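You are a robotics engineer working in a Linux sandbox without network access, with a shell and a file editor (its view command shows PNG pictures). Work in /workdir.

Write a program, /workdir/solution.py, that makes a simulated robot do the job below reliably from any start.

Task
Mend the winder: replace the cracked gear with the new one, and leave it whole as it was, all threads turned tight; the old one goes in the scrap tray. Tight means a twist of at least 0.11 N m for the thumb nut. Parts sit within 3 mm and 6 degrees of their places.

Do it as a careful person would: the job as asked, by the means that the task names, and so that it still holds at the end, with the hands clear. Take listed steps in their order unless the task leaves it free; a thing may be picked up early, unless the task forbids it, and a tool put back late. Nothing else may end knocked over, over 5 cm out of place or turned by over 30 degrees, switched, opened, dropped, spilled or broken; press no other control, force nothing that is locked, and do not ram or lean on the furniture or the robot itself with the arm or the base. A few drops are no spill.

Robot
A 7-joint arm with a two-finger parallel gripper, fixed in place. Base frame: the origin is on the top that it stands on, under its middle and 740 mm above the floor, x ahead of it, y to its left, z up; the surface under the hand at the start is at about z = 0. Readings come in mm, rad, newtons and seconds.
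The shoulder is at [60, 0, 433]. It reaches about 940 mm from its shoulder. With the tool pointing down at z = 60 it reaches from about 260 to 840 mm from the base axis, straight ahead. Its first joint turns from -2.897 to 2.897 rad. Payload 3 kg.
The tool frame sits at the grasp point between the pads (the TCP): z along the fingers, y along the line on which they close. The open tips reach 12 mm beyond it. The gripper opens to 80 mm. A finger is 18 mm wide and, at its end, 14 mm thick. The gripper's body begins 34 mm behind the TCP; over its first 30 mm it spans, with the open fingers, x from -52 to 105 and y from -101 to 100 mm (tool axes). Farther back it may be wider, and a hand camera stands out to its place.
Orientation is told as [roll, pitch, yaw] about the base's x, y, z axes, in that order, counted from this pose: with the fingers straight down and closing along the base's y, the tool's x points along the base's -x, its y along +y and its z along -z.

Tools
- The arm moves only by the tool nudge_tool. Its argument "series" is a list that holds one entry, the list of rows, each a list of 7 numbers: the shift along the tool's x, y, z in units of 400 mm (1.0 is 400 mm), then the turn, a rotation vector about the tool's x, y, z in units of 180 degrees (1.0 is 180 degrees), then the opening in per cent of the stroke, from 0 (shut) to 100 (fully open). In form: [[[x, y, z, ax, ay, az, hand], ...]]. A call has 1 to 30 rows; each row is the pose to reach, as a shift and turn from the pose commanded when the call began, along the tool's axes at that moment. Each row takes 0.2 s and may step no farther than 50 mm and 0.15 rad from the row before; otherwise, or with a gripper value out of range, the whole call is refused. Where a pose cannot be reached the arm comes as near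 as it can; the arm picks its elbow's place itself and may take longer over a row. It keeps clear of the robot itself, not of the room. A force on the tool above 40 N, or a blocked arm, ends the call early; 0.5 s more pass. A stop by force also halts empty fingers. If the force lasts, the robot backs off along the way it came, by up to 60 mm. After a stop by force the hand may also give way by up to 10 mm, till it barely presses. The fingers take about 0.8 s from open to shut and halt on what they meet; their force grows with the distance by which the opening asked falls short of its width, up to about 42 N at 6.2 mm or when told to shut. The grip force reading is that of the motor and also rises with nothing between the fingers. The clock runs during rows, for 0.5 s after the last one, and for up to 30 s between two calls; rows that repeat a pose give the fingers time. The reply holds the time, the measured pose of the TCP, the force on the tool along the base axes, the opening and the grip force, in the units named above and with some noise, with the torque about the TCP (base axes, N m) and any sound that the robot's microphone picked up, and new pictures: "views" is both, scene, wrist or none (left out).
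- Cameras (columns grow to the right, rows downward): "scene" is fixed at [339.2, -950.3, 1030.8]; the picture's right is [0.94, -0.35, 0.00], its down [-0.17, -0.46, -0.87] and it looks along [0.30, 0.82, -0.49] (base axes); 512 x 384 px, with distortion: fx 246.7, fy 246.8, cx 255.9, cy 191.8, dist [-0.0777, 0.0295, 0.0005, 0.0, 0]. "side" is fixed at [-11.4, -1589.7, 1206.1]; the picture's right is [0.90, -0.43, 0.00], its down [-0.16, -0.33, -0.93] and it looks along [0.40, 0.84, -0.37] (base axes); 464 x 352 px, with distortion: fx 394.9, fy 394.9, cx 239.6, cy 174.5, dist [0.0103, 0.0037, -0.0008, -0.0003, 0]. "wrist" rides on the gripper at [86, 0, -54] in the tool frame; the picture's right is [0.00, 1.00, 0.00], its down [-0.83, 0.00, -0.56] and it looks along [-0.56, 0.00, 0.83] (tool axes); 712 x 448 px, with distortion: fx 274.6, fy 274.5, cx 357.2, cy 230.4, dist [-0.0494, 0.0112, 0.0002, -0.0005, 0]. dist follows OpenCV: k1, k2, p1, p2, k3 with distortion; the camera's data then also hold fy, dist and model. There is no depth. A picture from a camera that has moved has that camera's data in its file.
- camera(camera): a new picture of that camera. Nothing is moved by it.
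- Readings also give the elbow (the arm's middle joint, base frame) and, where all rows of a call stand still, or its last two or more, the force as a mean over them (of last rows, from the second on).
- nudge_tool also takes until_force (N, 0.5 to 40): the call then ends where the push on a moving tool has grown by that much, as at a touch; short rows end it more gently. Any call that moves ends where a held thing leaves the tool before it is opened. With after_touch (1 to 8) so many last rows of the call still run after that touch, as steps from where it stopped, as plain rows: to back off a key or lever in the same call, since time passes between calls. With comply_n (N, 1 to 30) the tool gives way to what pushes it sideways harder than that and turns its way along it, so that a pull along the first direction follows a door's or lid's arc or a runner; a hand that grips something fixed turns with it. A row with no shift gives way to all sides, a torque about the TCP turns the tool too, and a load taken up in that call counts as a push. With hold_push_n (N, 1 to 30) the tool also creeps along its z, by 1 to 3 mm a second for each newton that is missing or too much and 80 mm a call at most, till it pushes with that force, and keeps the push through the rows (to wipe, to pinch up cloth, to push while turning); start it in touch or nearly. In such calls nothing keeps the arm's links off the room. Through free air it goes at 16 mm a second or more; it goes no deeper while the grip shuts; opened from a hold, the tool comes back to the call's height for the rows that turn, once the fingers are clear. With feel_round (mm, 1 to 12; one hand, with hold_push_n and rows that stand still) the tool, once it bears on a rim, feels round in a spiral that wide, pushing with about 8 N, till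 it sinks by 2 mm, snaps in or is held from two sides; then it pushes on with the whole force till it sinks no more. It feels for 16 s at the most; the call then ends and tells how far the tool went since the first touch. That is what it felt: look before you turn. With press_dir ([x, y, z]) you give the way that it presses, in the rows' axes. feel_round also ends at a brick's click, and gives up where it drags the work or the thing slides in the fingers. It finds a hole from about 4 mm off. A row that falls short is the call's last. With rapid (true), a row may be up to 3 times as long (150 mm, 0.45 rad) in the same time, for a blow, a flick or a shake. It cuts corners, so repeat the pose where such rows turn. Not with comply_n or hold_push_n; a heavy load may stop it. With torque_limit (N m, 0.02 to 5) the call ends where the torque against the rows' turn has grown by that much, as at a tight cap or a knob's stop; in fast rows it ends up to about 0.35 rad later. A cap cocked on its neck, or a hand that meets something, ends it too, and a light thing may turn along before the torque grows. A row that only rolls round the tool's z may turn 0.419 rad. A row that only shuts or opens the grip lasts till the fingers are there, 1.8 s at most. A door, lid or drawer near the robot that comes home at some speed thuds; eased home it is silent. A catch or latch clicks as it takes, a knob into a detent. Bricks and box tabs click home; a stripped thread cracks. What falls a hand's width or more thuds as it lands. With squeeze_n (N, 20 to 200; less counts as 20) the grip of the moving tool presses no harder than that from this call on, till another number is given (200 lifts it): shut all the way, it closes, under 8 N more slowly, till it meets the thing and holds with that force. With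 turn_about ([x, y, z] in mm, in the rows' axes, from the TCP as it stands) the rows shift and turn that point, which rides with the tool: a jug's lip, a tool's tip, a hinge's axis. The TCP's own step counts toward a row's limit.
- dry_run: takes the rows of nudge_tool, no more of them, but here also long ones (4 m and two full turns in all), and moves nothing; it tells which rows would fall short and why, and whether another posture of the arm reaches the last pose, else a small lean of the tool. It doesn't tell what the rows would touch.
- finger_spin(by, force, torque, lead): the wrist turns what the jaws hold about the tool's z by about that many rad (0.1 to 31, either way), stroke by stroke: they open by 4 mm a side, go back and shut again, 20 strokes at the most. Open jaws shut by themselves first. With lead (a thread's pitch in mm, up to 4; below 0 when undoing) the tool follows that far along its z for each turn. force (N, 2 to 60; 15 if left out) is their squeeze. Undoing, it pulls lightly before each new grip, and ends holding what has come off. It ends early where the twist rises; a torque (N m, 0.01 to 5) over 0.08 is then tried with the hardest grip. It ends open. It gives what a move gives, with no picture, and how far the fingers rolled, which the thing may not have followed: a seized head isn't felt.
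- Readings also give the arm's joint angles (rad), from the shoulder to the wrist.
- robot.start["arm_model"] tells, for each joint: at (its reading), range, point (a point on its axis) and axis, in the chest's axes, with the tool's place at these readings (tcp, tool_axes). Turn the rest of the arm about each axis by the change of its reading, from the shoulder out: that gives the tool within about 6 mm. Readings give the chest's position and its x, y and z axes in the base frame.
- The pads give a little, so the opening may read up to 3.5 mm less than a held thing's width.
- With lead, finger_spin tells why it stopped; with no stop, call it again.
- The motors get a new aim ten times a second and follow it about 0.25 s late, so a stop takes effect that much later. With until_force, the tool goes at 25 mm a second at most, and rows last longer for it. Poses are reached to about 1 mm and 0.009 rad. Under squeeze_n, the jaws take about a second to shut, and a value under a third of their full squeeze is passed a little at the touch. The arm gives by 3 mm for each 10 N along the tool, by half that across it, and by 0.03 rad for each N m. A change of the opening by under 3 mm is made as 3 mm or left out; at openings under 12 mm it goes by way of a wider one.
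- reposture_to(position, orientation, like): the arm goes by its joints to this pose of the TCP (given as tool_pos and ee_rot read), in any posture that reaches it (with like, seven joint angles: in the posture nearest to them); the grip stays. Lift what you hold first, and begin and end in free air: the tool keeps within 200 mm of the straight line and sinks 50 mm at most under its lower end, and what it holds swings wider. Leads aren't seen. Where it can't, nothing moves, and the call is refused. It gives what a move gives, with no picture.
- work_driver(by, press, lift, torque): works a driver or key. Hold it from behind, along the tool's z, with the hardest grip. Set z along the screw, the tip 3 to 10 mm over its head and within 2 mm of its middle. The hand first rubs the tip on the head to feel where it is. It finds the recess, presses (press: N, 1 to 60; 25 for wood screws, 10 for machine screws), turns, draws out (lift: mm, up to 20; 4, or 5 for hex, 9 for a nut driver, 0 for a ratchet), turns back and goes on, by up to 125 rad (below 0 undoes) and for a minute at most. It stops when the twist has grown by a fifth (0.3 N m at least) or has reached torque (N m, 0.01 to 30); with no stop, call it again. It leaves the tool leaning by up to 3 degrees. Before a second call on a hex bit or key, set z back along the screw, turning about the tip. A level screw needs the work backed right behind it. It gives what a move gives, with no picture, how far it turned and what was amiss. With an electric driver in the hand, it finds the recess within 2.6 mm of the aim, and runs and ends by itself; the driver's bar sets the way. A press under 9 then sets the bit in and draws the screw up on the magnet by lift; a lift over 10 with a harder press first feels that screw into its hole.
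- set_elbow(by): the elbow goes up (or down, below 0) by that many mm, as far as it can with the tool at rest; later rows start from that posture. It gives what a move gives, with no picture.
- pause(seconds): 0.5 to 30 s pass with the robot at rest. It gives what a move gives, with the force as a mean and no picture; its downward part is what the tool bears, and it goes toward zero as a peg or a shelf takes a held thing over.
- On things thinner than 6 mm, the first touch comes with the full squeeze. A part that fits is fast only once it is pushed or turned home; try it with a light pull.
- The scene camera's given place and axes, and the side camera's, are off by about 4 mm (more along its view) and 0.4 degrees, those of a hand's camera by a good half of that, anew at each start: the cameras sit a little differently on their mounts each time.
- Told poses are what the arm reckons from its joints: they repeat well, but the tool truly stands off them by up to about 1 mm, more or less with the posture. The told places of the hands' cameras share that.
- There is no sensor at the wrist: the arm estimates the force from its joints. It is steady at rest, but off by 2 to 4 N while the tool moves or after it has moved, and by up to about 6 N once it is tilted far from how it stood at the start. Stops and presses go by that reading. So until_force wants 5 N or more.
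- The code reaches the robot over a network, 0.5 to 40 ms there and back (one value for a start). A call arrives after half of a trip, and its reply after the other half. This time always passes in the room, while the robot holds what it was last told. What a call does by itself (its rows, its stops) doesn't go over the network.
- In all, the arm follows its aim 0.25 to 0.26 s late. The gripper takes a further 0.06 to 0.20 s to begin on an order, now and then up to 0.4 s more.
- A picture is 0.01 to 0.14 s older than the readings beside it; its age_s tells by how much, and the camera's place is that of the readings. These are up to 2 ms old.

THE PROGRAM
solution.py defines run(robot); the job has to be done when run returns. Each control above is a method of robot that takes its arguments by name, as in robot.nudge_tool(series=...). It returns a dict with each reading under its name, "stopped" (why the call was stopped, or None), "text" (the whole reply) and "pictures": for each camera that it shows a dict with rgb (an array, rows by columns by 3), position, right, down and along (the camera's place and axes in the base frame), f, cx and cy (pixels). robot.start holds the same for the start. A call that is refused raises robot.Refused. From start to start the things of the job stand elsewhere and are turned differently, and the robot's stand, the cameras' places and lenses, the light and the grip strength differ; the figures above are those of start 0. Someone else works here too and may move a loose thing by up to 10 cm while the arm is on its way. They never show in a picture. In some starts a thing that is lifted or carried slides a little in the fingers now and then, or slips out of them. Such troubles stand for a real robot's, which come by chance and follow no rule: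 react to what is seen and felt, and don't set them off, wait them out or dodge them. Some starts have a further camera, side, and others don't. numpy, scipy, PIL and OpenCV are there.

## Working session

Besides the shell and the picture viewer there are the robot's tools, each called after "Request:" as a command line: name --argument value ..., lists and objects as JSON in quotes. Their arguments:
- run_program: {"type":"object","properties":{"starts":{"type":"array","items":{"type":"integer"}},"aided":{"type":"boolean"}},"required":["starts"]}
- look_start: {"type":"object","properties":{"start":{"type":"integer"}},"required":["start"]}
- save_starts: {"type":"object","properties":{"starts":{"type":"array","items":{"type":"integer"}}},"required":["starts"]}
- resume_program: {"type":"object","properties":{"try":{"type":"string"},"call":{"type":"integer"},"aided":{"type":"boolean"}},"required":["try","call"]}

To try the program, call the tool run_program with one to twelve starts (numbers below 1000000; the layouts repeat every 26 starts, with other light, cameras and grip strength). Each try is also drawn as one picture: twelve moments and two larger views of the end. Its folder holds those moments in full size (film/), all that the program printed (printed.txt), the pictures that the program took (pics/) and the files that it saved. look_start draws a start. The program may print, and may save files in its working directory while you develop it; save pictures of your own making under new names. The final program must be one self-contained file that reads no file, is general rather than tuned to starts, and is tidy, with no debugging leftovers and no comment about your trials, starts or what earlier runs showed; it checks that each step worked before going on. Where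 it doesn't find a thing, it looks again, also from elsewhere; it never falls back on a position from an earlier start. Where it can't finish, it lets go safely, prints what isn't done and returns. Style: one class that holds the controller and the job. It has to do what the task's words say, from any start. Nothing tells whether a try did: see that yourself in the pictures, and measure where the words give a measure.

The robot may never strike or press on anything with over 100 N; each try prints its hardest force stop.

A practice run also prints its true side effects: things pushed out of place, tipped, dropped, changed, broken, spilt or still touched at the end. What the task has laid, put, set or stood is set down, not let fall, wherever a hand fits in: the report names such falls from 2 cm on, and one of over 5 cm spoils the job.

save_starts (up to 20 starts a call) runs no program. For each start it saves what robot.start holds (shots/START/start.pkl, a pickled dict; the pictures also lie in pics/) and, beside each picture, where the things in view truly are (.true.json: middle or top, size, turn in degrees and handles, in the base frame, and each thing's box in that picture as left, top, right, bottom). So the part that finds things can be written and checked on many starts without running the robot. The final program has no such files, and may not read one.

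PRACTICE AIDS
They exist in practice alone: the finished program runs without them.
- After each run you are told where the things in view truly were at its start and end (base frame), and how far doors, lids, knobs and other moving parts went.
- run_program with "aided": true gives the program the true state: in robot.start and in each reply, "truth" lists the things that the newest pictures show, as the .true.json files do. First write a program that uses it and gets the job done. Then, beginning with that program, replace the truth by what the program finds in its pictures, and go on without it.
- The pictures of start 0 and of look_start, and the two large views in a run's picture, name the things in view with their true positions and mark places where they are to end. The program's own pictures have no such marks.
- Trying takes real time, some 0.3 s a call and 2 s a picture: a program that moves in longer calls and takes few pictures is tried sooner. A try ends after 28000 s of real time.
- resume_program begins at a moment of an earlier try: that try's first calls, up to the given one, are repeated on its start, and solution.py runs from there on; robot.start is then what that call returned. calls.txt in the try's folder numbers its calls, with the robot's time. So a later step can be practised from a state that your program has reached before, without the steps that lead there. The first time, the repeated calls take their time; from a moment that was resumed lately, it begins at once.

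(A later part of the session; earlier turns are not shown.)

```bash
cd /workdir && cat dev/mk.sh && wc -l src/*.py && cat src/d_job.py
```

```text
#!/bin/bash
cd /workdir; cat src/[a-d]_*.py > solution.py
[ "$1" = clean ] || cat dev/w0.py dev/${1:-run0}.py >> solution.py
python -m py_compile solution.py
  223 src/a_head.py
  351 src/b_vis.py
  217 src/c_robot.py
  904 src/d_job.py
 1695 total
class WinderMender:
    """Drives the arm, keeps track of the things on the table and does the job."""

    def __init__(self, robot):
        self.robot = robot
        self.mount = np.eye(4)
        self.light = table_colour(robot.start['pictures']['wrist']['rgb'])
        self.opening = 80.0
        self.held = None
        self.in_hand = None
        self.lost = None
        self.stuck = False
        self.blocked = []
        self.things = known_things()
        self.seats = {}
        self.heading = None
        self.table = np.zeros(MAP_POINTS.shape[:2], bool)
        self.clutter = np.zeros(MAP_POINTS.shape[:2], np.float32)
        self.take_reading(robot.start)

    # Moving

    def take_reading(self, reply):
        self.reply = reply
        self.tool = pose(reply['tool_pos'], Rotation.from_euler('xyz', reply['ee_rot']).as_matrix() @ DOWN)
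        if self.held:
            self.things[self.held].pose = self.tool @ self.in_hand
            if reply['finger_gap'] < self.things[self.held].width - 6:
                self.lost, self.held = self.held, None
                raise Trouble(f'the {self.lost} slipped out of the fingers')

    def row(self, offset=np.eye(4)):
        """A row for a pose that is given in the tool's frame."""
        spin = Rotation.from_matrix(offset[:3, :3]).as_rotvec()
        return [float(value) for value in (*offset[:3, 3] / 400, *spin / np.pi, self.opening / 0.8)]

    def send(self, rows, **options):
        """Runs rows and tells whether they were stopped."""
        self.take_reading(self.robot.nudge_tool(series=[rows], **options))
        return bool(self.reply['stopped'])

    def follow(self, poses, **options):
        """Goes through poses and tells whether it was stopped or fell short on the way."""
        for first in range(0, len(poses), 20):
            back, leg = np.linalg.inv(self.tool), poses[first:first + 20]
            if self.send([self.row(back @ target) for target in leg], **options):
                return True
            distance, angle = apart(self.tool, leg[-1])
            if distance > 10 or angle > 0.06:
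                return True
        return False

    def move(self, target, step=30, **options):
        """Goes straight to a pose and tells whether it was stopped on the way."""
        distance, angle = apart(self.tool, target)
        count = int(max(distance / step, angle / 0.13)) + 1
        spin = Rotation.from_matrix(target[:3, :3] @ self.tool[:3, :3].T).as_rotvec()
        return self.follow([pose(self.tool[:3, 3] + share * (target[:3, 3] - self.tool[:3, 3]),
                                 turn(share * spin) @ self.tool[:3, :3])
                            for share in np.arange(1, count + 1) / count], **options)

    def rise(self, height, step=20, **options):
        return self.move(raised(self.tool, height), step, **options)

    def route(self, target):
        """A way to a pose round the robot and over all that stands between, bowed to keep low and over bare table."""
        heights, room, underside = self.relief(), self.room(), self.underside()
        start, end = to_polar(self.tool), to_polar(target)
        scale = np.array([1, (start[0] + end[0]) / 2, 1, 100, 100, 100])
        chord = (end - start) * scale
        shares = np.linspace(0, 1, int(np.linalg.norm(chord) / 7) + 2)
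        along, routes = shares * np.linalg.norm(np.delete(chord, 2)), []
        for bow in (0, -0.1, 0.1, -0.2, 0.2, -0.35, 0.35):
            aside = np.array([chord[1], -chord[0], 0, 0, 0, 0]) * bow
            path = start + (np.outer(shares, chord) + np.outer(np.sin(np.pi * shares), aside)) / scale
            poses = [from_polar(point) for point in path]
            least = path[:, 2] + [lack_of_height(heights, tool, underside) for tool in poses]
            kept = [0, -1] if self.held else slice(None)
            least[kept] = np.maximum(least, path[:, 2])[kept]
            path[:, 2] = (least - 1.2 * np.maximum(np.abs(along[:, None] - along) - 15, 0)).max(1)
            cost = 0.02 * np.maximum(path[:, 0] - max(start[0], end[0], 680), 0)
            cost += [0.02 * cramp(from_polar(point)) for point in path]
            if self.held:
                cost += 0.03 * np.maximum(70 - read_map(room, np.array(poses)[:, :3, 3]), 0)
            path = np.vstack([start, path])
            routes.append((np.linalg.norm(np.diff(path, axis=0) * scale, axis=1) @ (1 + cost), path))
        return min(routes, key=itemgetter(0))[1]

    def travel(self, target):
        path = paced(self.route(target), 18 if self.held else 35)
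        self.stuck = True
        for leg in np.array_split(path, int(np.ptp(path[:, 1]) / 0.8) + 1):
            if self.follow([from_polar(point) for point in leg]):
                raise Trouble('the arm did not get through')
            self.raise_elbow()
        if self.move(target, 15, until_force=12):
            raise Trouble('the arm did not get there')
        self.stuck = False

    def free_arm(self):
        """Takes the arm back to an easy posture; by its joints, if its wrist or shoulder has turned over."""
        bearing = float(bearing_of(self.tool[:3, 3]))
        if np.abs(self.reply['joint angles'])[[2, 4]].max() > 1.2:
            self.rise(max(SURVEY_HEIGHT - self.tool[2, 3], 0))
            self.take_reading(self.robot.reposture_to(position=point_at(450, bearing, SURVEY_HEIGHT).tolist(),
                                                      orientation=[0, 0, bearing], like=[bearing, 0, 0, 2.2, 0, 1, 0]))
        self.travel(self.clear_of_all(hand_pose(point_at(450, bearing, 150), bearing)))

    def raise_elbow(self):
        """The elbow drifts aside as the arm swings round; this brings it back over the arm."""
        aside = turn([0, 0, -bearing_of(self.tool[:3, 3])])[1] @ (self.reply['elbow'] - point_at(0, 0, 0))
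        if abs(aside) > 55 and not cramp(self.tool):
            self.take_reading(self.robot.set_elbow(by=100))

    def grip(self, opening):
        self.opening = opening
        self.send([self.row()] * 2)

    def can_reach(self, *targets):
        if not all(map(is_over_table, targets)):
            return False
        ends = [to_polar(target) for target in (self.tool, *targets)]
        path = np.concatenate([np.linspace(start, end, 6)[1:] for start, end in zip(ends, ends[1:])])
        rows = np.array([self.row(np.linalg.inv(self.tool) @ from_polar(point)) for point in path])
        for before, spin in zip(rows[:, 3:6], rows[1:, 3:6]):
            if np.linalg.norm(spin - before) > 1:  # Past half a turn: keep on the same way round.
                spin *= 1 - 2 / np.linalg.norm(spin)
        return not self.robot.dry_run(series=[rows.tolist()]).get('would fall short')

    # The map

    def placed(self, *left_out):
        return [thing for name, thing in self.things.items() if thing.pose is not None and name not in left_out]

    def relief(self, *left_out):
        """The heights of all that stands on the table, widened by a margin."""
        heights = height_map(self.placed(self.held, *left_out) + [STAND])
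        return widened(np.maximum(heights, self.clutter), 8)

    def room(self, *left_out):
        """For each place on the table, how far it is to the next thing or edge."""
        return distance_to(~self.table | (height_map(self.placed(self.held, *left_out) + [STAND]) > 0))

    def underside(self):
        """The low points of the hand and its load, in the tool's frame."""
        points = [hand_points(self.reply['finger_gap'])]
        if self.held:
            corners = corners_of(Record(shape=self.things[self.held].shape, pose=np.eye(4)))
            points += [apply(self.in_hand, corners * [share, share, 1]) for share in (0.3, 0.65, 1)]
        return np.concatenate(points)

    def clear_of_all(self, tool):
        """A pose of the hand, moved out and up till the arm has room."""
        tool = eased(tool)
        return raised(tool, max(lack_of_height(self.relief(), tool, self.underside()), 0))

    def chart_table(self, views):
        """Marks the table's free top; what else stands on it counts as tall if it is broad, but not over the winder."""
        seen, free = np.zeros_like(self.table), np.zeros_like(self.table)
        for view in views:
            pixels = project(view, MAP_POINTS)
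            plain = sample((~hidden(view, self.placed() + [STAND])).astype(np.float32), pixels, 0) > 0.99
            free |= plain & (sample(likeness(view, STUFF['table']), pixels, 0) > 0.35)
            seen |= plain
        to_known = distance_to(height_map(self.placed('leaflet') + [STAND]) > 0)
        free = cv2.medianBlur((free | (to_known == 0) | ~seen & (to_known < 80)).astype(np.uint8), 5)
        labels = cv2.connectedComponents(free)[1]
        self.table = labels == read_map(labels, self.things['winder'].pose[:3, 3])
        span = cv2.fillConvexPoly(np.zeros_like(free), cv2.convexHull(cv2.findNonZero(self.table.astype(np.uint8))), 1)
        depth = distance_to(self.table | ~seen) * span
        walls = np.minimum(5 * widened(depth, 90), 280) * (widened(depth, 16) > 0)
        funnel = 2.5 * np.maximum(distance_to(height_map([self.things['winder']]) > 0) - 40, 0)
        self.clutter = np.minimum(walls, funnel)

    def find_leaflet(self, views):
        """The broadest thing on the chart is likely the leaflet; its true shape leaves the arm more room."""
        leaflet, broad = self.things['leaflet'], distance_to(self.clutter < 100)
        views = views + [self.overview(MAP_POINTS[np.unravel_index(broad.argmax(), broad.shape)])]
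        results = [fit(views, leaflet.shape, peak.pose, self.placed(), ROUGH, WIDE)
                   for view in views
                   for peak in sweep(view, leaflet_marks(), view.camera[:3, 3], 600, np.arange(120) * np.pi / 60)
                   if not read_map(self.table, apply(peak.pose, [(x, -70, 0) for x in (-150, 0, 150)])).any()]
        results = [result for result in results if result.match >= FOUND and result.found > 180]
        if results:
            leaflet.pose = max(results, key=lambda result: result.match * result.found).pose
        self.chart_table(views)

    # Seeing

    def look(self):
        self.send([self.row()], views='wrist')
        fingers = Record(shape=finger_shape(self.reply['finger_gap']), pose=self.tool)
        return make_view(self.reply['pictures']['wrist'], self.mount, self.light, [fingers, STAND])

    def look_from(self, tool):
        self.travel(self.clear_of_all(tool))
        return self.look()

    def overview(self, point, height=SURVEY_HEIGHT):
        """Looks steeply down on a point."""
        radius, bearing = np.clip(radius_of(point) + 20, 300, 680), np.clip(bearing_of(point), -1.7, 1.7)
        lean = np.interp(radius, (300, 680), (-0.55, -0.15))
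        return self.look_from(hand_pose(point_at(radius, bearing, height), bearing, lean))

    def overviews(self):
        """Views of the whole table, the nearest first."""
        points = [point_at(radius, bearing, 0) for radius, count in ((330, 4), (640, 5))
                  for bearing in np.linspace(-1.35, 1.35, count)]
        while points:
            nearest = np.argmin([np.linalg.norm(point[:2] - self.tool[:2, 3]) for point in points])
            yield self.overview(points.pop(nearest))

    def measure(self, name, views, spread=None, guess=None):
        """Fits a thing to pictures, from a guess and from the poses that are easily taken for it."""
        thing, others = self.things[name], self.placed(name)
        guess = thing.pose if guess is None else guess
        guesses, spread = [guess], spread or (RESTING if tilt_of(guess) < 0.03 or self.has_fallen(name) else LOOSE)
        if name == 'crank' and name != self.held and self.on_axle(name, guess):
            seat = upright(self.seats[name][:3, 3], yaw_of(guess))
            guesses, spread = [seat @ tipped(angle) for angle in (0.07, 0.25, 0.43, 0.6)], LOOSE
        elif name == 'bobbin' and tilt_of(guess) < 0.2:
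            spread = (*spread[:5], 1e-4)
        elif name.endswith('gear'):
            blank = blank_shape(thing.shape[0].stuff)
            guesses.append(fit(views, blank, guess, others, (*spread[:3], 0.004, 0.004, 1e-4), WIDE[:4]).pose)
        if name in RIPPLE:
            guesses += [each @ upright((0, 0, 0), RIPPLE[name] / 2) for each in guesses]
        results = [fit(views, thing.shape, start, others, spread) for start in guesses]
        if best_of(results).match < 0.72:
            guesses = guess, best_of(results).pose
            results += [fit(views, thing.shape, start, others, spread, WIDE) for start in guesses]
        return max(results, key=lambda result: result.match + 0.03 * (result is results[0]))

    def on_axle(self, name, place):
        if name not in self.seats:
            return False
        offset = (place - self.seats[name])[:3, 3]
        return np.linalg.norm(offset[:2]) < 5 and offset[2] > -4

    def square_up(self, view):
        """The new gear's teeth tell its yaw but for whole teeth; the square on its hub tells those."""
        gear = self.things['new gear']
        around = self.placed('new gear') + [Record(shape=gear.shape[:2], pose=gear.pose)]
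        square = [solid('steel', gear.shape[2].points), gear.shape[3]]
        poses = [gear.pose @ upright((0, 0, 0), teeth * np.pi / 20) for teeth in range(-5, 5)]
        spread = (0.3, 0.3, 0.3, 0.001, 0.001, 0.001)
        gear.pose = max(poses, key=lambda guess: fit([view], square, guess, around, spread, (2, 2)).match)

    def seek(self, name, view, middle, radius):
        """Searches a picture for a thing that stands on the table."""
        thing = self.things[name]
        turns = {'tray': 48, 'crank': 36, 'winder': 72, 'nut': 2}.get(name, 1)
        yaws = np.arange(turns) * 2 * np.pi / thing.symmetry / turns
        return best_of(self.measure(name, [view], RESTING, peak.pose)
                       for peak in sweep(view, top_view(thing.shape), middle, radius, yaws))

    def locate(self, name):
        """Measures a thing where it was last, or else searches for it; tells whether it was still there."""
        result = self.measure(name, [self.look()])
        if result.match < FOUND:
            self.search(name)
            return False
        self.things[name].pose = result.pose
        return True

    def search(self, name):
        """Looks for a thing round its last place, then farther out, then all over the table."""
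        place = self.things[name].pose[:3, 3]
        self.rise(max(180 - self.tool[2, 3], 0))
        if self.examine(name, place, 130) or self.examine(name, place, 260):
            return
        for view in self.overviews():
            glimpse = self.seek(name, view, view.camera[:3, 3], 450)
< truncated lines 284-596 >
...ingers pressed on its face."""
        gear = self.things[name]
        for _ in range(4):
            self.overview(gear.pose[:3, 3], 200)
            self.locate(name)
            centre = gear.pose[:3, 3]
            if radius_of(centre) <= REACH:
                return
            touch, way = self.plan_slide(name)
            self.grip(0)
            self.travel(raised(touch, 45))
            self.locate(name)
            if np.linalg.norm(gear.pose[:3, 3] - centre) > 6:
                continue
            self.move(raised(touch, 6), 8, until_force=8)
            self.move(raised(touch, -6), 0.7, until_force=6)
            start = self.tool
            self.move(pose(way) @ start, 4, hold_push_n=6, press_dir=self.down())
            gear.pose = pose([*(self.tool - start)[:2, 3], 0]) @ gear.pose
            self.rise(60)
        raise Trouble(f'the {name} could not be drawn nearer')

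    def plan_slide(self, name):
        """The hand's pose on the gear's face, and the shortest clear way from there to within reach."""
        centre, room, heights = self.things[name].pose[:3, 3], self.room(name), self.relief()
        bearing, plans = bearing_of(centre), []
        for angle in bearing + np.pi + np.linspace(-1.2, 1.2, 25):
            direction = np.array([np.cos(angle), np.sin(angle), 0])
            steps = np.arange(10, 260, 5)[:, None] * direction
            steps = steps[:np.argmax(np.append(radius_of(centre + steps) < REACH - 14, True)) + 1]
            tight = max(72 - read_map(room, centre + steps).min(), 0)
            for swing, lean in product((0, -0.5, 0.5, -1, 1), (0.2, 0.35, 0.5)):
                touch = hand_pose(centre + 44 * direction + [0, 0, 24 + 8 * lean], bearing + swing, lean)
                worst = max(effort(heights, pose(step) @ touch, HAND_UNDERSIDE) for step in (np.zeros(3), *steps[::-6]))
                plans.append((len(steps) + 5 * (tight + worst), touch, steps[-1]))
        for _, touch, way in sorted(plans, key=itemgetter(0))[:60]:
            if self.can_reach(raised(touch, 45), raised(touch, -6)):
                return touch, way
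        raise Trouble(f'the {name} is out of reach')

    # Fitting parts

    def align(self, name):
        """Brings the load to just over its axle and returns the pose in which it is to sit."""
        thing = self.things[name]
        goal, view = self.carry(self.places_on_axle(name), thing.entry + 8)
        if self.is_askew():
            raise Trouble(f'the {name} has shifted in the fingers')
        if name == 'crank':
            gear = self.things['new gear']
            gear.pose = self.measure('new gear', [view]).pose
            goal = goal @ upright((0, 0, 0), wrap(yaw_of(gear.pose) - yaw_of(goal), np.pi / 2))
        self.bring(raised(goal, thing.entry + 3))
        return goal

    def down(self):
        """The way straight down, in the tool's axes."""
        return [float(share) for share in -self.tool[2, :3]]

    def feel_in(self, name, goal, attempt):
        """Works a part past what it rests on: the end of its axle, the gear's teeth or the corners of its hub."""
        height, yaw = self.things[name].pose[2, 3], yaw_of(self.things[name].pose)
        if name == 'crank':
            self.rise(5)
            self.bring(upright([*goal[:2, 3], height + 5], yaw_of(goal)) @ pose(turn([0, 0, 2.1 * attempt])[0]))
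        elif name == 'bobbin' and height - goal[2, 3] < 15:
            self.rise(5)
            self.bring(upright([*goal[:2, 3], height + 5], yaw + 2 * np.pi / PINION_TEETH / 3))
        else:
            self.send([self.row()] * 2, hold_push_n=6, press_dir=self.down(), feel_round=3)

    def slide_on(self, name):
        """Lowers the load onto its axle and lets go of it; the crank is not pressed, or it would tip."""
        thing, goal = self.things[name], self.align(name)
        for attempt in range(4):
            height = thing.pose[2, 3] - goal[2, 3]
            self.rise(-height + (0.3 if name == 'crank' else -1.5), 1.5, until_force=7)
            self.measure_load()
            if self.is_seated(name, 1.5):
                break
            self.feel_in(name, goal, attempt)
        else:
            self.lift_out(name)
            if name == 'crank':
                self.square_up(self.look_from(self.tool @ pose([0, 45, 0])))
            raise Trouble(f'the {name} does not go onto its axle')
        self.let_go()
        self.locate(name)
        if not (tilt_of(thing.pose) < 0.28 if name == 'crank' else self.is_seated(name, 2)):
            raise Trouble(f'the {name} does not sit right')

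    def is_seated(self, name, tolerance, tilt=0.1):
        place = self.things[name].pose
        offset = place[:3, 3] - self.seats[name][:3, 3]
        return abs(offset[2]) < tolerance and np.linalg.norm(offset[:2]) < 3.5 and tilt_of(place) < tilt

    # The nut

    def reach_nut(self, side):
        """Puts the open fingers round the nut on its stud, with the camera to one side of the bobbin."""
        nut, heading = self.things['nut'], self.heading + side * SWING
        self.grip(nut.width + 11)
        self.travel(hand_pose(apply(nut.pose, nut.grasp) + [0, 0, 30], heading))
        self.locate('nut')
        if self.move(hand_pose(apply(nut.pose, nut.grasp), heading), 4, until_force=8):
            raise Trouble('the fingers did not get round the nut')
        self.locate('nut')
        nut.pose = upright(nut.pose[:3, 3], yaw_of(nut.pose))

    def swing_to(self, side):
        """The turn about the tool's axis that takes the hand to one side of the bobbin."""
        return wrap(heading_of(self.tool) - self.heading - side * SWING)

    def rolling(self, angle, step, lead=0.0):
        """Rows that turn the hand about its own axis and leave its aim where it is, but for a thread's lead."""
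        count = int(abs(angle) / step) + 1
        return [self.row(upright((0, 0, lead * share / (2 * np.pi)), share))
                for share in angle * np.arange(1, count + 1) / count]

    def regrip_nut(self, side, squeeze=FULL_SQUEEZE):
        """Takes the nut afresh, by the pair of flats that lies nearest to one end of the stroke."""
        nut, angle = self.things['nut'], self.swing_to(0.8 * side)
        angle += wrap(heading_of(self.tool) - angle - yaw_of(nut.pose) - np.pi / 8, 2 * np.pi / nut.symmetry)
        self.opening = nut.width + 11
        rows = [self.row()] + self.rolling(angle, 0.4) + [self.row(upright((0, 0, 0), angle))]
        self.opening = 0
        self.send(rows + [self.row(upright((0, 0, 0), angle))], squeeze_n=squeeze)
        if abs(self.reply['finger_gap'] - nut.width) > 4:
            raise Trouble('the fingers missed the nut')

    def turn_nut(self, angle, step, **options):
        """Turns the gripped nut along its thread, tighter if angle is positive; tells whether it was stopped."""
        nut, before = self.things['nut'], self.tool
        stopped = self.send(self.rolling(angle, step, PITCH), **options)
        if not self.held:
            turned = yaw_of(np.linalg.inv(before) @ self.tool)
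            nut.pose = nut.pose @ upright((0, 0, -PITCH * turned / (2 * np.pi)), -turned)
        return stopped

    def nut_is_free(self):
        """Pulls lightly at the nut; if it stays, the hand goes back."""
        height = self.tool[2, 3]
        self.send([self.row(pose([0, 0, -3.5]))] * 2)
        if self.tool[2, 3] - height > 1.6:
            return True
        self.send([self.row(pose([0, 0, 3.5]))])
        return False

    def unscrew_nut(self):
        nut = self.things['nut']
        self.reach_nut(-1)
        for _ in range(MOST_STROKES):
            self.regrip_nut(-1)
            self.turn_nut(self.swing_to(1), 0.4)
            if nut.pose[2, 3] - self.seats['nut'][2, 3] > nut.entry / 2 and self.nut_is_free():
                nut.pose = raised(nut.pose, 3)
                self.take_hold('nut')
                return self.lift_out('nut')
        raise Trouble('the nut does not come off')

    def start_nut(self):
        """Sets the held nut on its stud and turns it till the thread has caught."""
        nut, goal = self.things['nut'], self.align('nut')
        for attempt in range(4):
            self.bring(raised(goal, nut.entry - 6), 1, until_force=6)
            if attempt:
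                self.feel_in('nut', goal, attempt)
            self.turn_nut(self.swing_to(-1), 0.13, torque_limit=2 * TIGHT)
            if not self.nut_is_free():
                self.held = None
                return
            self.bring(raised(goal, nut.entry + 2))
        raise Trouble('the thread does not catch')

    def measure_nut(self):
        """Lets go of the nut on its stud, and measures it from beside the bobbin."""
        self.grip(self.things['nut'].width + 11)
        self.send(self.rolling(self.swing_to(1), 0.3))
        self.locate('nut')

    def pull_tight(self):
        """Turns the hand a little farther; the twist is read only roughly, so the nut must also be seen to stay."""
        nut = self.things['nut']
        yaw = yaw_of(nut.pose)
        self.regrip_nut(1, FIRM_SQUEEZE)
        slack = self.reply['ft_torque'][2]
        self.turn_nut(0.17, 0.03)
        twist = self.reply['ft_torque'][2] - slack
        self.measure_nut()
        if twist < TIGHT or abs(wrap(yaw - yaw_of(nut.pose), 2 * np.pi / nut.symmetry)) > 0.06:
            return False
        print(f'The nut holds a twist of {twist:.2f} N m.')
        return True

    def tighten_nut(self):
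        """Runs the nut down its stud in a light grip, which would slip before it harmed the thread."""
        self.reach_nut(1)
        for _ in range(MOST_STROKES):
            self.regrip_nut(1, LIGHT_SQUEEZE)
            if self.turn_nut(self.swing_to(-1), 0.2, torque_limit=TIGHT):
                self.measure_nut()
                if self.is_seated('nut', 1.5) and self.pull_tight():
                    return self.rise(60)
        raise Trouble('the nut does not get tight')

    # The job

    def put_aside(self, name):
        """Sets a part down on a clear patch: upright if the hand can lean that far, or else as it hangs."""
        if self.held != name:
            if name == 'nut' and self.is_fitted(name):
                self.unscrew_nut()
            else:
                self.pick(name, self.free_places(name))
        goals = self.free_places(name)
        if tilt_of(DOWN @ self.in_hand[:3, :3]) > 0.7 or not is_over_table(goals[0] @ np.linalg.inv(self.in_hand)):
            goals = self.free_places(name, pose(axes=DOWN @ self.in_hand[:3, :3]))
        self.set_down(self.carry(goals, 32)[0])

    def scrap(self, name):
        if self.held != name:
            self.pick(name, self.places_in_tray())
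        goal, view = self.carry(self.places_in_tray(), 32)
        tray, result = self.things['tray'], self.measure('tray', [view], RESTING)
        shift = (result.pose - tray.pose)[:3, 3] * [1, 1, 0]
        if result.match < 0.6 * FOUND or np.linalg.norm(shift) > 15:
            self.search('tray')
            raise Trouble('the tray was not in its place')
        tray.pose, goal = pose(shift) @ tray.pose, pose(shift) @ goal
        self.bring(raised(goal, 32), until_force=8)
        self.set_down(goal)

    def refit(self, name):
        if self.held != name:
            self.pick(name, self.places_on_axle(name))
        self.slide_on(name)

    def screw_on(self, name):
        if not self.is_fitted(name):
            if not self.is_fitted('crank'):
                self.refit('crank')
            if self.held != name:
                self.pick(name, self.places_on_axle(name))
            self.start_nut()
        self.tighten_nut()

    def check_tray(self, name):
        """Scraps the old gear anew unless it is seen to lie in the tray."""
        tray, gear = self.things['tray'], self.things[name]
        if not self.held:
            self.overview(tray.pose[:3, 3], 260)
            self.locate(name)
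        if self.held or np.abs((np.linalg.inv(tray.pose) @ gear.pose)[:2, 3]).max() > 25:
            self.scrap(name)

    def inspect(self):
        """Checks from two sides that every part of the winder sits in its place."""
        above = apply(self.things['plate'].pose, [-20, 0, 170])
        views = [self.look_from(hand_pose(above, self.heading + swing)) for swing in (-0.8, 0.8)]
        for name in ('new gear', 'bobbin', 'crank', 'nut'):
            result = self.measure(name, views, LOOSE)
            self.things[name].pose = result.pose
            if result.match < FOUND or not self.is_seated(name, 3, 0.13):
                raise Trouble(f'the {name} is not in its place')

    def steps(self):
        return [('find the things', self.survey), ('measure the winder', self.study_winder),
                ('take the nut off', self.put_aside, 'nut'), ('take the crank off', self.put_aside, 'crank'),
                ('take the bobbin off', self.put_aside, 'bobbin'), ('scrap the old gear', self.scrap, 'cracked gear'),
                ('fit the new gear', self.refit, 'new gear'), ('fit the bobbin', self.refit, 'bobbin'),
                ('fit the crank', self.refit, 'crank'), ('screw the nut on', self.screw_on, 'nut'),
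                ('check the tray', self.check_tray, 'cracked gear'), ('check the winder', self.inspect)]

    def attempt(self, step, *arguments):
        """Does a step, again if there is trouble, and tells whether it worked."""
        for _ in range(ATTEMPTS):
            try:
                self.recover()
                step(*arguments)
                return True
            except (Trouble, self.robot.Refused) as trouble:
                print(f'Trouble: {trouble}.')
        return False

    def recover(self):
        """Frees a cramped arm, finds a part that has slipped out of the fingers and stands up what has fallen."""
        if self.stuck:
            self.free_arm()
        if self.held and self.is_askew():
            self.put_aside(self.held)
        if self.lost:
            self.search(self.lost)
            self.lost = None
        for name in self.seats:
            if not self.held and self.has_fallen(name):
                self.stand_up(name)

    def withdraw(self):
        """Sets down what is held, if need be where it is, and takes the hand clear."""
        with suppress(Trouble, self.robot.Refused):
            if self.held:
                self.put_aside(self.held)
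        with suppress(Trouble, self.robot.Refused):
            if self.held:
                self.rise(-self.tool[2, 3], 3, until_force=6)
        self.held = None
        self.grip(min(self.reply['finger_gap'] + 12, 80))
        self.rise(max(250 - self.tool[2, 3], 0))

    def mend(self):
        steps = self.steps()
        while steps and self.attempt(*steps[0][1:]):
            steps.pop(0)
        self.withdraw()
        print('Not done: ' + ', '.join(step[0] for step in steps) + '.' if steps else 'The winder is mended.')


def run(robot):
    WinderMender(robot).mend()
```

```bash
cd /workdir && cat src/a_head.py src/c_robot.py
```

```text
"""Mends the winder: takes it apart, scraps the cracked gear and builds it up again on the new one.

Lengths are in mm and angles in rad; a pose is a 4 x 4 matrix in the robot's base frame. Things are
found by their colours, then measured by fitting their outlines to the wrist camera's pictures.
"""
from contextlib import suppress
from itertools import product
from operator import itemgetter
from types import SimpleNamespace as Record

import cv2
import numpy as np
from scipy.spatial import ConvexHull
from scipy.spatial.transform import Rotation

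COLOURS = {
    'table': (118, 140, 172), 'plate': (115, 80, 62), 'brass': (160, 120, 35),
    'steel': (160, 158, 162), 'yellow': (182, 148, 70), 'white': (220, 220, 218),
    'red': (162, 62, 57), 'wood': (170, 128, 86), 'green': (48, 88, 66),
    'hole': (35, 24, 14), 'bore': (62, 58, 50), 'tray': (106, 110, 115), 'finger': (50, 50, 52)}
STUFF = {name: number for number, name in enumerate(COLOURS)}


# Poses

def turn(vector):
    return cv2.Rodrigues(np.array(vector, float))[0]


def pose(position=(0, 0, 0), axes=np.eye(3)):
    matrix = np.eye(4)
    matrix[:3, :3], matrix[:3, 3] = axes, position
    return matrix


def upright(position, yaw):
    return pose(position, turn([0, 0, yaw]))


def raised(matrix, height):
    return pose([0, 0, height]) @ matrix


def apply(matrix, points):
    return np.asarray(points, float) @ matrix[:3, :3].T + matrix[:3, 3]


def yaw_of(matrix):
    return np.arctan2(matrix[1, 0], matrix[0, 0])


def tilt_of(matrix):
    return np.arccos(np.clip(matrix[2, 2], -1, 1))


def wrap(angle, period=2 * np.pi):
    return (angle + period / 2) % period - period / 2


def apart(first, second):
    """The distance and the angle between two poses."""
    return (np.linalg.norm(first[:3, 3] - second[:3, 3]),
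            Rotation.from_matrix(first[:3, :3].T @ second[:3, :3]).magnitude())


# Shapes: a shape is a list of convex bodies, each of one stuff

def solid(stuff, points):
    """A convex body with its face planes and its edges."""
    points = np.asarray(points, float)
    hull = ConvexHull(points)
    planes = hull.equations
    face, corner = np.nonzero(hull.neighbors > np.arange(len(planes))[:, None])
    other = hull.neighbors[face, corner]
    sharp = (planes[face, :3] * planes[other, :3]).sum(1) < 0.99999
    face, corner, other = face[sharp], corner[sharp], other[sharp]
    ends = np.stack([hull.simplices[face, (corner + k) % 3] for k in (1, 2)], 1)
    middle = (points.min(0) + points.max(0)) / 2
    return Record(stuff=stuff, points=points, ends=ends, middle=middle,
                  sides=np.stack([planes[face], planes[other]], 1),
                  planes=np.unique(planes.round(6), axis=0),
                  radius=np.linalg.norm(points - middle, axis=1).max())


def lathe(stuff, profile, at=(0, 0), sides=32):
    """A round body from (radius, height) pairs."""
    angles = np.arange(sides) * 2 * np.pi / sides
    return solid(stuff, [(at[0] + r * np.cos(a), at[1] + r * np.sin(a), z) for r, z in profile for a in angles])


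def block(stuff, xs, ys, profile):
    """A square-cornered body from (inset, height) pairs."""
    return solid(stuff, [(x + i * inset, y + j * inset, z) for inset, z in profile
                         for x, i in zip(xs, (1, -1)) for y, j in zip(ys, (1, -1))])


def moved(shape, matrix):
    return [solid(body.stuff, apply(matrix, body.points)) for body in shape]


def ring_of(body, count, phase=0.0):
    return [moved([body], upright((0, 0, 0), 2 * np.pi * (k + phase) / count))[0] for k in range(count)]


def plate_shape():
    """The winder's foot, with the gear's axle at the origin and the bobbin's behind it."""
    return ([block('plate', (-205, 114.8), (-52, 52), [(2.7, 0), (0, 2.7), (0, 14.1), (1.3, 17.2), (4.4, 18.5)]),
             lathe('steel', [(4, 21), (4, 66)], sides=16),
             lathe('steel', [(3, 66), (3, 74.2), (2.3, 74.9)], sides=16),
             lathe('steel', [(4, 21), (4, 68), (2.5, 70)], (-81, 0), 16)]
            + [lathe('brass', [(12, 18.5), (12, 21)], (x, 0), 24) for x in (0, -81)]
            + [lathe('steel', [(5.5, 18.5), (5.5, 19), (3.3, 19.1)], (x, y), 16)
               for x in (-191.7, 101.4) for y in (-38, 38)])


def gear_shape(stuff, bore):
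    tooth = [(r, side * half, z) for r, full, tapered in ((55, 3.6, 2.0), (62.7, 1.0, 0.55)) for side in (-1, 1)
             for half, z in ((tapered, 0), (full, 3.1), (full, 8.8), (tapered, 11.9))]
    return [lathe(stuff, [(57, 0), (57, 11.9)], sides=80), lathe(stuff, [(14.5, 11.9), (14.5, 35.5)]),
            block(stuff, (-7.8, 7.8), (-7.8, 7.8), [(0, 35.5), (0, 42), (0.8, 44)]),
            block(bore, (-4.33, 4.33), (-4.33, 4.33), [(0, 44), (0, 44.05)])] + ring_of(solid(stuff, tooth), 40)


def blank_shape(stuff):
    """A gear without its teeth, which are easily taken for one another."""
    return [lathe(stuff, [(59.5, 0), (59.5, 11.9)], sides=48)]


def bobbin_shape():
    return [lathe('red', [(21, 0), (21, 16.5)], sides=14), lathe('red', [(46, 16.5), (46, 20.7)], sides=64),
            lathe('wood', [(20.2, 20.7), (15.25, 108.9), (13.6, 112)])]


def crank_shape():
    return (ring_of(block('green', (8.35, 14.9), (-14.9, 14.9), [(0, 0), (0, 9.4)]), 4)
            + [block('green', (14.9, 55), (-7.8, 7.8), [(0, 0.4), (0, 9)]),
               lathe('wood', [(5.6, 9), (8.9, 15.2), (8.9, 42.1), (7.7, 44.7)], (45.3, 0), 24)])


def nut_shape():
    """Eight lobes, with a flat between two of them facing each axis."""
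    cos, sin = np.cos(np.pi / 8), np.sin(np.pi / 8)
    lobe = [point for inset, z in ((0, 4.5), (0, 15.9), (1.9, 18)) for side in (-1, 1) for point in (
        (13.65 - inset, side * 0.95, z), ((12.65 - inset) * cos, side * (12.65 - inset) * sin, z))]
    return (ring_of(solid('brass', lobe + [(0, 0, 4.5), (0, 0, 18)]), 8, 0.5)
            + [lathe('brass', [(9.3, 0), (9.3, 4.5)], sides=16), lathe('hole', [(3, -0.05), (3, 18.05)], sides=16)])


def tray_shape():
    end = np.array([(74, 70, 0), (79, 70, 0), (80, 74, 22), (83.5, 74, 22)])
    wall, corner = solid('tray', [*end, *end * [1, -1, 1]]), solid('tray', [*end, *end[:, [1, 0, 2]], (81, 81, 22)])
    return ring_of(wall, 4) + ring_of(corner, 4) + [block('tray', (-76, 76), (-76, 76), [(0, 0), (0, 4)]),
                                                    block('white', (-45, 45), (16, 44), [(0, 4), (0, 4.1)])]


def on_leaflet(x, z):
    return x, 0.56 * z - 96, z


def leaflet_shape():
    """A board that leans back over its foot, in strips so that the map can follow its slope."""
    levels = np.linspace(0, 265, 13)
    strips = [[np.add(on_leaflet(x, z), [0, back, 0]) for x in (-210, 210) for z in strip for back in (0, 3)]
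              for strip in zip(levels, levels[1:])]
    return [solid('white', strip) for strip in strips] + [block('white', (-160, 160), (-90, 96), [(0, 0), (0, 2)])]


def leaflet_marks():
    """The blank margin of the leaflet's face, and the table in front of it."""
    along = np.linspace(-200, 200, 15)
    margin = [(x, z) for x in along for z in (12, 255)] + [(x, z) for x in (-200, 200) for z in (12, 36, 60, 120, 180)]
    table = [(x, -110, 0) for x in along] + [(x, y, 0) for x in (-228, 228) for y in (-110, -96, -80)]
    return {STUFF['white']: np.array([on_leaflet(*spot) for spot in margin]), STUFF['table']: np.array(table)}


def finger_shape(gap):
    """The fingers in the tool frame, a little oversize: they hide what lies behind them."""
    links = ([(0, 13, 10.5), (16, 13, 10.5), (0, -13, 10.5), (19, -13, 10.5)],
             [(2, -13, 11), (19, -13, 11), (2, -45, 14), (34, -45, 14)])
    return [solid('finger', [(end * half, side * (gap / 2 + y), z) for y, z, half in link for end in (-1, 1)])
            for side in (-1, 1) for link in links]


def corners_of(thing):
    return apply(thing.pose, np.concatenate([body.points for body in thing.shape]))


def lowest_of(shape, place):
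    return corners_of(Record(shape=shape, pose=place))[:, 2].min()


# Maps of the table

CELL = 4.0
MAP_POINTS = np.mgrid[-1100:1100:CELL, -1100:1100:CELL, 0:1].transpose(1, 2, 3, 0)[:, :, 0]


def cells_of(points):
    return np.clip(np.round((points[..., :2] - MAP_POINTS[0, 0, :2]) / CELL).astype(int), 0, len(MAP_POINTS) - 1)


def read_map(chart, points):
    cells = cells_of(points)
    return chart[cells[..., 0], cells[..., 1]]


def distance_to(mask):
    return cv2.distanceTransform((~mask).astype(np.uint8), cv2.DIST_L2, 5) * CELL


def widened(chart, radius):
    size = 2 * int(radius / CELL) + 1
    return cv2.dilate(chart, cv2.getStructuringElement(cv2.MORPH_ELLIPSE, (size, size)))


def height_map(things):
    heights = np.zeros(MAP_POINTS.shape[:2], np.float32)
    bodies = [apply(thing.pose, body.points) for thing in things for body in thing.shape]
    for points in sorted(bodies, key=lambda body: body[:, 2].max()):
        cv2.fillConvexPoly(heights, cv2.convexHull(cells_of(points)[:, ::-1].astype(np.int32)), points[:, 2].max())
    return heights


# The robot

FIRST_JOINT = np.array([60.0, 0.0])
DOWN = np.diag([-1.0, 1.0, -1.0])
REACH = 762
SHOULDER_HEIGHT, UPPER_ARM, FOREARM, FOREARM_KINK = 433, 326.6, 392.8, 0.21
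HAND_UNDERSIDE = np.array(
    [(x, y, -34) for x in (-26, -9, 9, 26) for y in np.linspace(-101, 101, 13)]
    + [(x, y, -51) for x in (-55, 45, 65, 85, 104) for y in np.linspace(-45, 45, 6)]
    + [(55 * np.cos(a), 55 * np.sin(a), z) for a in np.arange(8) * np.pi / 4 for z in (-110, -200)])
FOREARM_UNDERSIDE = np.array(
    [(back, *side) for back in (-55, 0, 55, 110) for side in ((-55, 35), (-25, 70), (30, 70), (90, 68), (132, 40))]
    + [(back, *side) for back in (170, 230, 300) for side in ((-55, 35), (0, 70), (75, 40))])
STAND_SPAN = np.array([(-200, -125), (150, 215)])
STAND = Record(shape=[block('finger', *STAND_SPAN.T, [(0, 70), (0, 100)])], pose=np.eye(4))


def hand_pose(position, heading, lean=0.0):
    """The tool pointing down with its camera facing along heading, and leaning its fingers that way."""
    return pose(position, turn([0, 0, heading]) @ turn([0, -lean, 0]) @ DOWN)


def heading_of(tool):
    return yaw_of(tool[:3, :3] @ DOWN)


def backed(tool, distance):
    return tool @ pose([0, 0, -distance])


def bearing_of(point):
    return np.arctan2(point[1] - FIRST_JOINT[1], point[0] - FIRST_JOINT[0])


def radius_of(point):
    return np.linalg.norm(point[..., :2] - FIRST_JOINT, axis=-1)


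def point_at(radius, bearing, height):
    return np.array([*(FIRST_JOINT + radius * np.array([np.cos(bearing), np.sin(bearing)])), height])


def to_polar(tool):
    """Radius, bearing, height, two tilts and the twist, which is counted within the last joint's range."""
    bearing = bearing_of(tool[:3, 3])
    axes = turn([0, 0, -bearing]) @ tool[:3, :3] @ DOWN
    tilt = np.array([-axes[1, 2], axes[0, 2], 0]) / np.sinc(tilt_of(axes) / np.pi)
    twist = wrap(yaw_of(turn(-tilt) @ axes) - np.pi / 4) + np.pi / 4
    return np.array([radius_of(tool[:3, 3]), bearing, tool[2, 3], tilt[0], tilt[1], twist])


def from_polar(polar):
    axes = turn([0, 0, polar[1]]) @ turn([polar[3], polar[4], 0]) @ turn([0, 0, polar[5]]) @ DOWN
    return pose(point_at(*polar[:3]), axes)


def paced(path, step):
    """Points along a polar path that are a row apart."""
    poses = [from_polar(point) for point in path]
    progress = np.cumsum([0] + [max(distance / step, angle / 0.13) for distance, angle in map(apart, poses, poses[1:])])
    marks = np.linspace(0, progress[-1], int(progress[-1]) + 2)[1:]
    return np.column_stack([np.interp(marks, progress, column) for column in path.T])


def off_stand(point):
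    """The level step from the robot's stand to a point."""
    return np.append(point[:2] - np.clip(point[:2], *STAND_SPAN), 0)


def clearance(heights, tool, points):
    """The least height above the map of points that ride with the tool."""
    points = apply(tool, points)
    return (points[:, 2] - read_map(heights, points)).min()


def hand_points(gap):
    """The low points of the hand with its fingers and its camera's line of sight, in the tool's frame."""
    fingers = [(x, side * (gap / 2 + y), z) for y, z in ((0, 12), (14, 12), (0, -8), (18, -8))
               for x in (-9, 9) for side in (-1, 1)]
    return np.concatenate([HAND_UNDERSIDE, fingers, [(26, 0, -16), (44, 0, -28)]])


def wrist_of(tool):
    flange = apply(tool, [0, 0, -207])
    outward = np.cross(tool[:3, 2], turn([0, 0, bearing_of(flange)])[:, 1])
    return flange - 88 * outward / np.linalg.norm(outward)


def cramp(tool):
    """By how much the wrist would be nearer to the shoulder than the folded elbow allows."""
    return max(220 - np.linalg.norm(wrist_of(tool) - point_at(0, 0, SHOULDER_HEIGHT)), 0)


def is_over_table(tool):
    """Tells whether the hand's body and the wrist stay above the table."""
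    return apply(tool, HAND_UNDERSIDE)[:, 2].min() > 0 and wrist_of(tool)[2] > 80 and tilt_of(tool[:3, :3] @ DOWN) < 1.1


def posture(tool):
    """The wrist's frame (back along the forearm, left, down), and how far the tool is bent down and left from there."""
    wrist = wrist_of(tool)
    out, up = radius_of(wrist), wrist[2] - SHOULDER_HEIGHT
    span = np.hypot(out, up)
    corner = np.arccos(min((span ** 2 + FOREARM ** 2 - UPPER_ARM ** 2) / (2 * FOREARM * span), 1))
    slope = np.arctan2(out, up) + corner + FOREARM_KINK - np.pi / 2
    axes = turn([0, 0, bearing_of(wrist)]) @ turn([0, slope, 0]) @ DOWN
    back, left, down = tool[:3, 2] @ axes
    return pose(wrist, axes), np.arctan2(down, -back), left


def strain(heights, tool):
    """A cost for a wrist that is too low, too far out or bent too far, and for a forearm too near to something."""
    wrist, down, left = posture(tool)
    span = np.linalg.norm(wrist[:3, 3] - point_at(0, 0, SHOULDER_HEIGHT))
    return (0.1 * max(110 - wrist[2, 3], 0) + 0.1 * max(span - 705, 0) + 15 * max(abs(left) - 0.4 - down, 0)
            + 0.3 * max(15 - headroom(heights, tool), 0))


def headroom(heights, tool):
    """The forearm's least height above the map; it rolls as the tool leans aside."""
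    wrist, down, left = posture(tool)
    roll = np.arctan2(-left, max(down, 0) + 0.2)
    return clearance(heights, wrist @ pose(axes=turn([roll, 0, 0])), FOREARM_UNDERSIDE)


def lack_of_height(heights, tool, points):
    """By how much the hand has to rise for its points and the forearm to pass safely over the map."""
    return max(22 - clearance(heights, tool, points), 15 - headroom(heights, tool))


def eased(tool):
    """A pose for looking, moved away from the robot till the arm has room."""
    return from_polar(to_polar(tool) + [1.3 * cramp(tool), 0, 0, 0, 0, 0])


def effort(heights, tool, points):
    """A cost for a pose of the hand: awkward for the arm, or with its points too near to something."""
    twist, tilt = to_polar(tool)[5], tilt_of(tool[:3, :3] @ DOWN)
    return (abs(twist - 0.2) + 8 * max(abs(twist - np.pi / 4) - 2.3, 0) + tilt + 2 * tilt ** 2 + strain(heights, tool)
            + 0.04 * cramp(raised(tool, 45)) + 0.7 * max(3 - clearance(heights, tool, points), 0))


# The job's things

def holds(point, rise, headings, leans, depths=(0,)):
    """Poses of the hand round a point of a part; the more it leans, the more the point rises."""
    return np.array([backed(hand_pose(np.add(point, [0, 0, rise * abs(lean)]), heading, lean), depth)
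                     for heading in headings for lean in leans for depth in depths])


def part(shape, seat, entry, grasp, width, gape, symmetry, usual, slanted, steady):
    """A part of the winder.

    seat: its place on the plate; entry: how far above that it meets its axle; grasp, width, gape: where the fingers
    close, on what width and from what opening; symmetry: how many of its yaws are as good as one another; usual,
    slanted: its holds when it stands and when it has fallen; steady: the tilt from which it rights itself.
    """
    return Record(shape=shape, seat=np.array(seat, float), entry=entry, grasp=np.array(grasp, float), width=width,
                  gape=gape, symmetry=symmetry, usual=usual, slanted=slanted, steady=steady, pose=None)


def known_things():
    any_way, flats, leans = np.arange(-12, 12) * np.pi / 12, (np.arange(8) + 0.5) * np.pi / 4, (0, -0.3, -0.55)
    hub, spindle, handle, lobes, slants = (0, 0, 26), (0, 0, 95), (45.3, 0, 35), (0, 0, 18), np.linspace(-3, 3, 41)
    gear = (0, 0, 21), 54, hub, 29.5, 54, 4, holds(hub, 6, any_way, leans), holds(hub, 6, any_way, slants[16:25]), 0.5
    things = {
        'cracked gear': part(gear_shape('yellow', 'hole'), *gear),
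        'new gear': part(gear_shape('white', 'bore'), *gear),
        'bobbin': part(bobbin_shape(), (-81, 0, 21), 49, spindle, 32, 56, 1, holds(spindle, 0, any_way, [0]),
                       holds(spindle, -6, any_way, slants, (0, 5)), 0.25),
        'crank': part(crank_shape(), (0, 0, 56.3), 18.5, handle, 17.5, 42, 1,
                      holds(handle, -6, any_way[5:20], (*leans, 0.3, 0.55)),
                      holds(handle, -6, any_way, slants, (0, 5, 9)), 0.27),
        'nut': part(nut_shape(), (0, 0, 67), 8, lobes, 25.4, 41, 8, holds(lobes, 0, flats, [0]),
                    holds(lobes, -5.5, flats, slants, (0, 4, 8)), 0.5),
        'plate': Record(shape=plate_shape(), symmetry=1, pose=None),
        'guide': Record(shape=[lathe('steel', [(13, 18.5), (13, 92)], (-162, 0), 8)], pose=None),
        'tray': Record(shape=tray_shape(), symmetry=1, pose=None),
        'leaflet': Record(shape=leaflet_shape(), pose=None)}
    whole = sum((moved(things[name].shape, at_rest(name, things[name].seat)) for name in FITTED), plate_shape())
    return dict(things, winder=Record(shape=whole, symmetry=1, pose=None))


def tipped(angle):
    """The crank, drooping over the edge of the gear's hub."""
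    return pose([14.5, 0, 0], turn([0, angle, 0])) @ pose([-14.5, 0, 0])


def at_rest(name, seat):
    """A part's pose on the plate."""
    return pose(seat) @ tipped(0.07 if name == 'crank' else 0)


FITTED = ('cracked gear', 'bobbin', 'crank', 'nut')
SURVEY_HEIGHT = 380
TRAY_FLOOR = 4
PITCH = 1.0
GEAR_TEETH, PINION_TEETH = 40, 14
SWING = np.pi / 4
MOST_STROKES = 50
LIGHT_SQUEEZE, FIRM_SQUEEZE, FULL_SQUEEZE = 20, 28, 200
TIGHT = 0.22
ATTEMPTS = 8
RIPPLE = {'cracked gear': np.pi / 20, 'new gear': np.pi / 20, 'nut': np.pi / 4}
FOUND = 0.55
WIDE = (20, 13, 8, 5, 3, 2)
ROUGH = (30, 30, 0.1, 0.001, 0.001, 0.2)
RESTING = (6, 6, 0.7, 0.004, 0.004, 0.15)
LEVEL = (3, 3, 3, 0.004, 0.004, 0.15)
LOOSE = (3, 3, 3, 0.08, 0.08, 0.15)
FALLEN = (5, 5, 5, 0.2, 0.2, 0.2)


class Trouble(Exception):
    """A step did not work; it may be tried again."""
```

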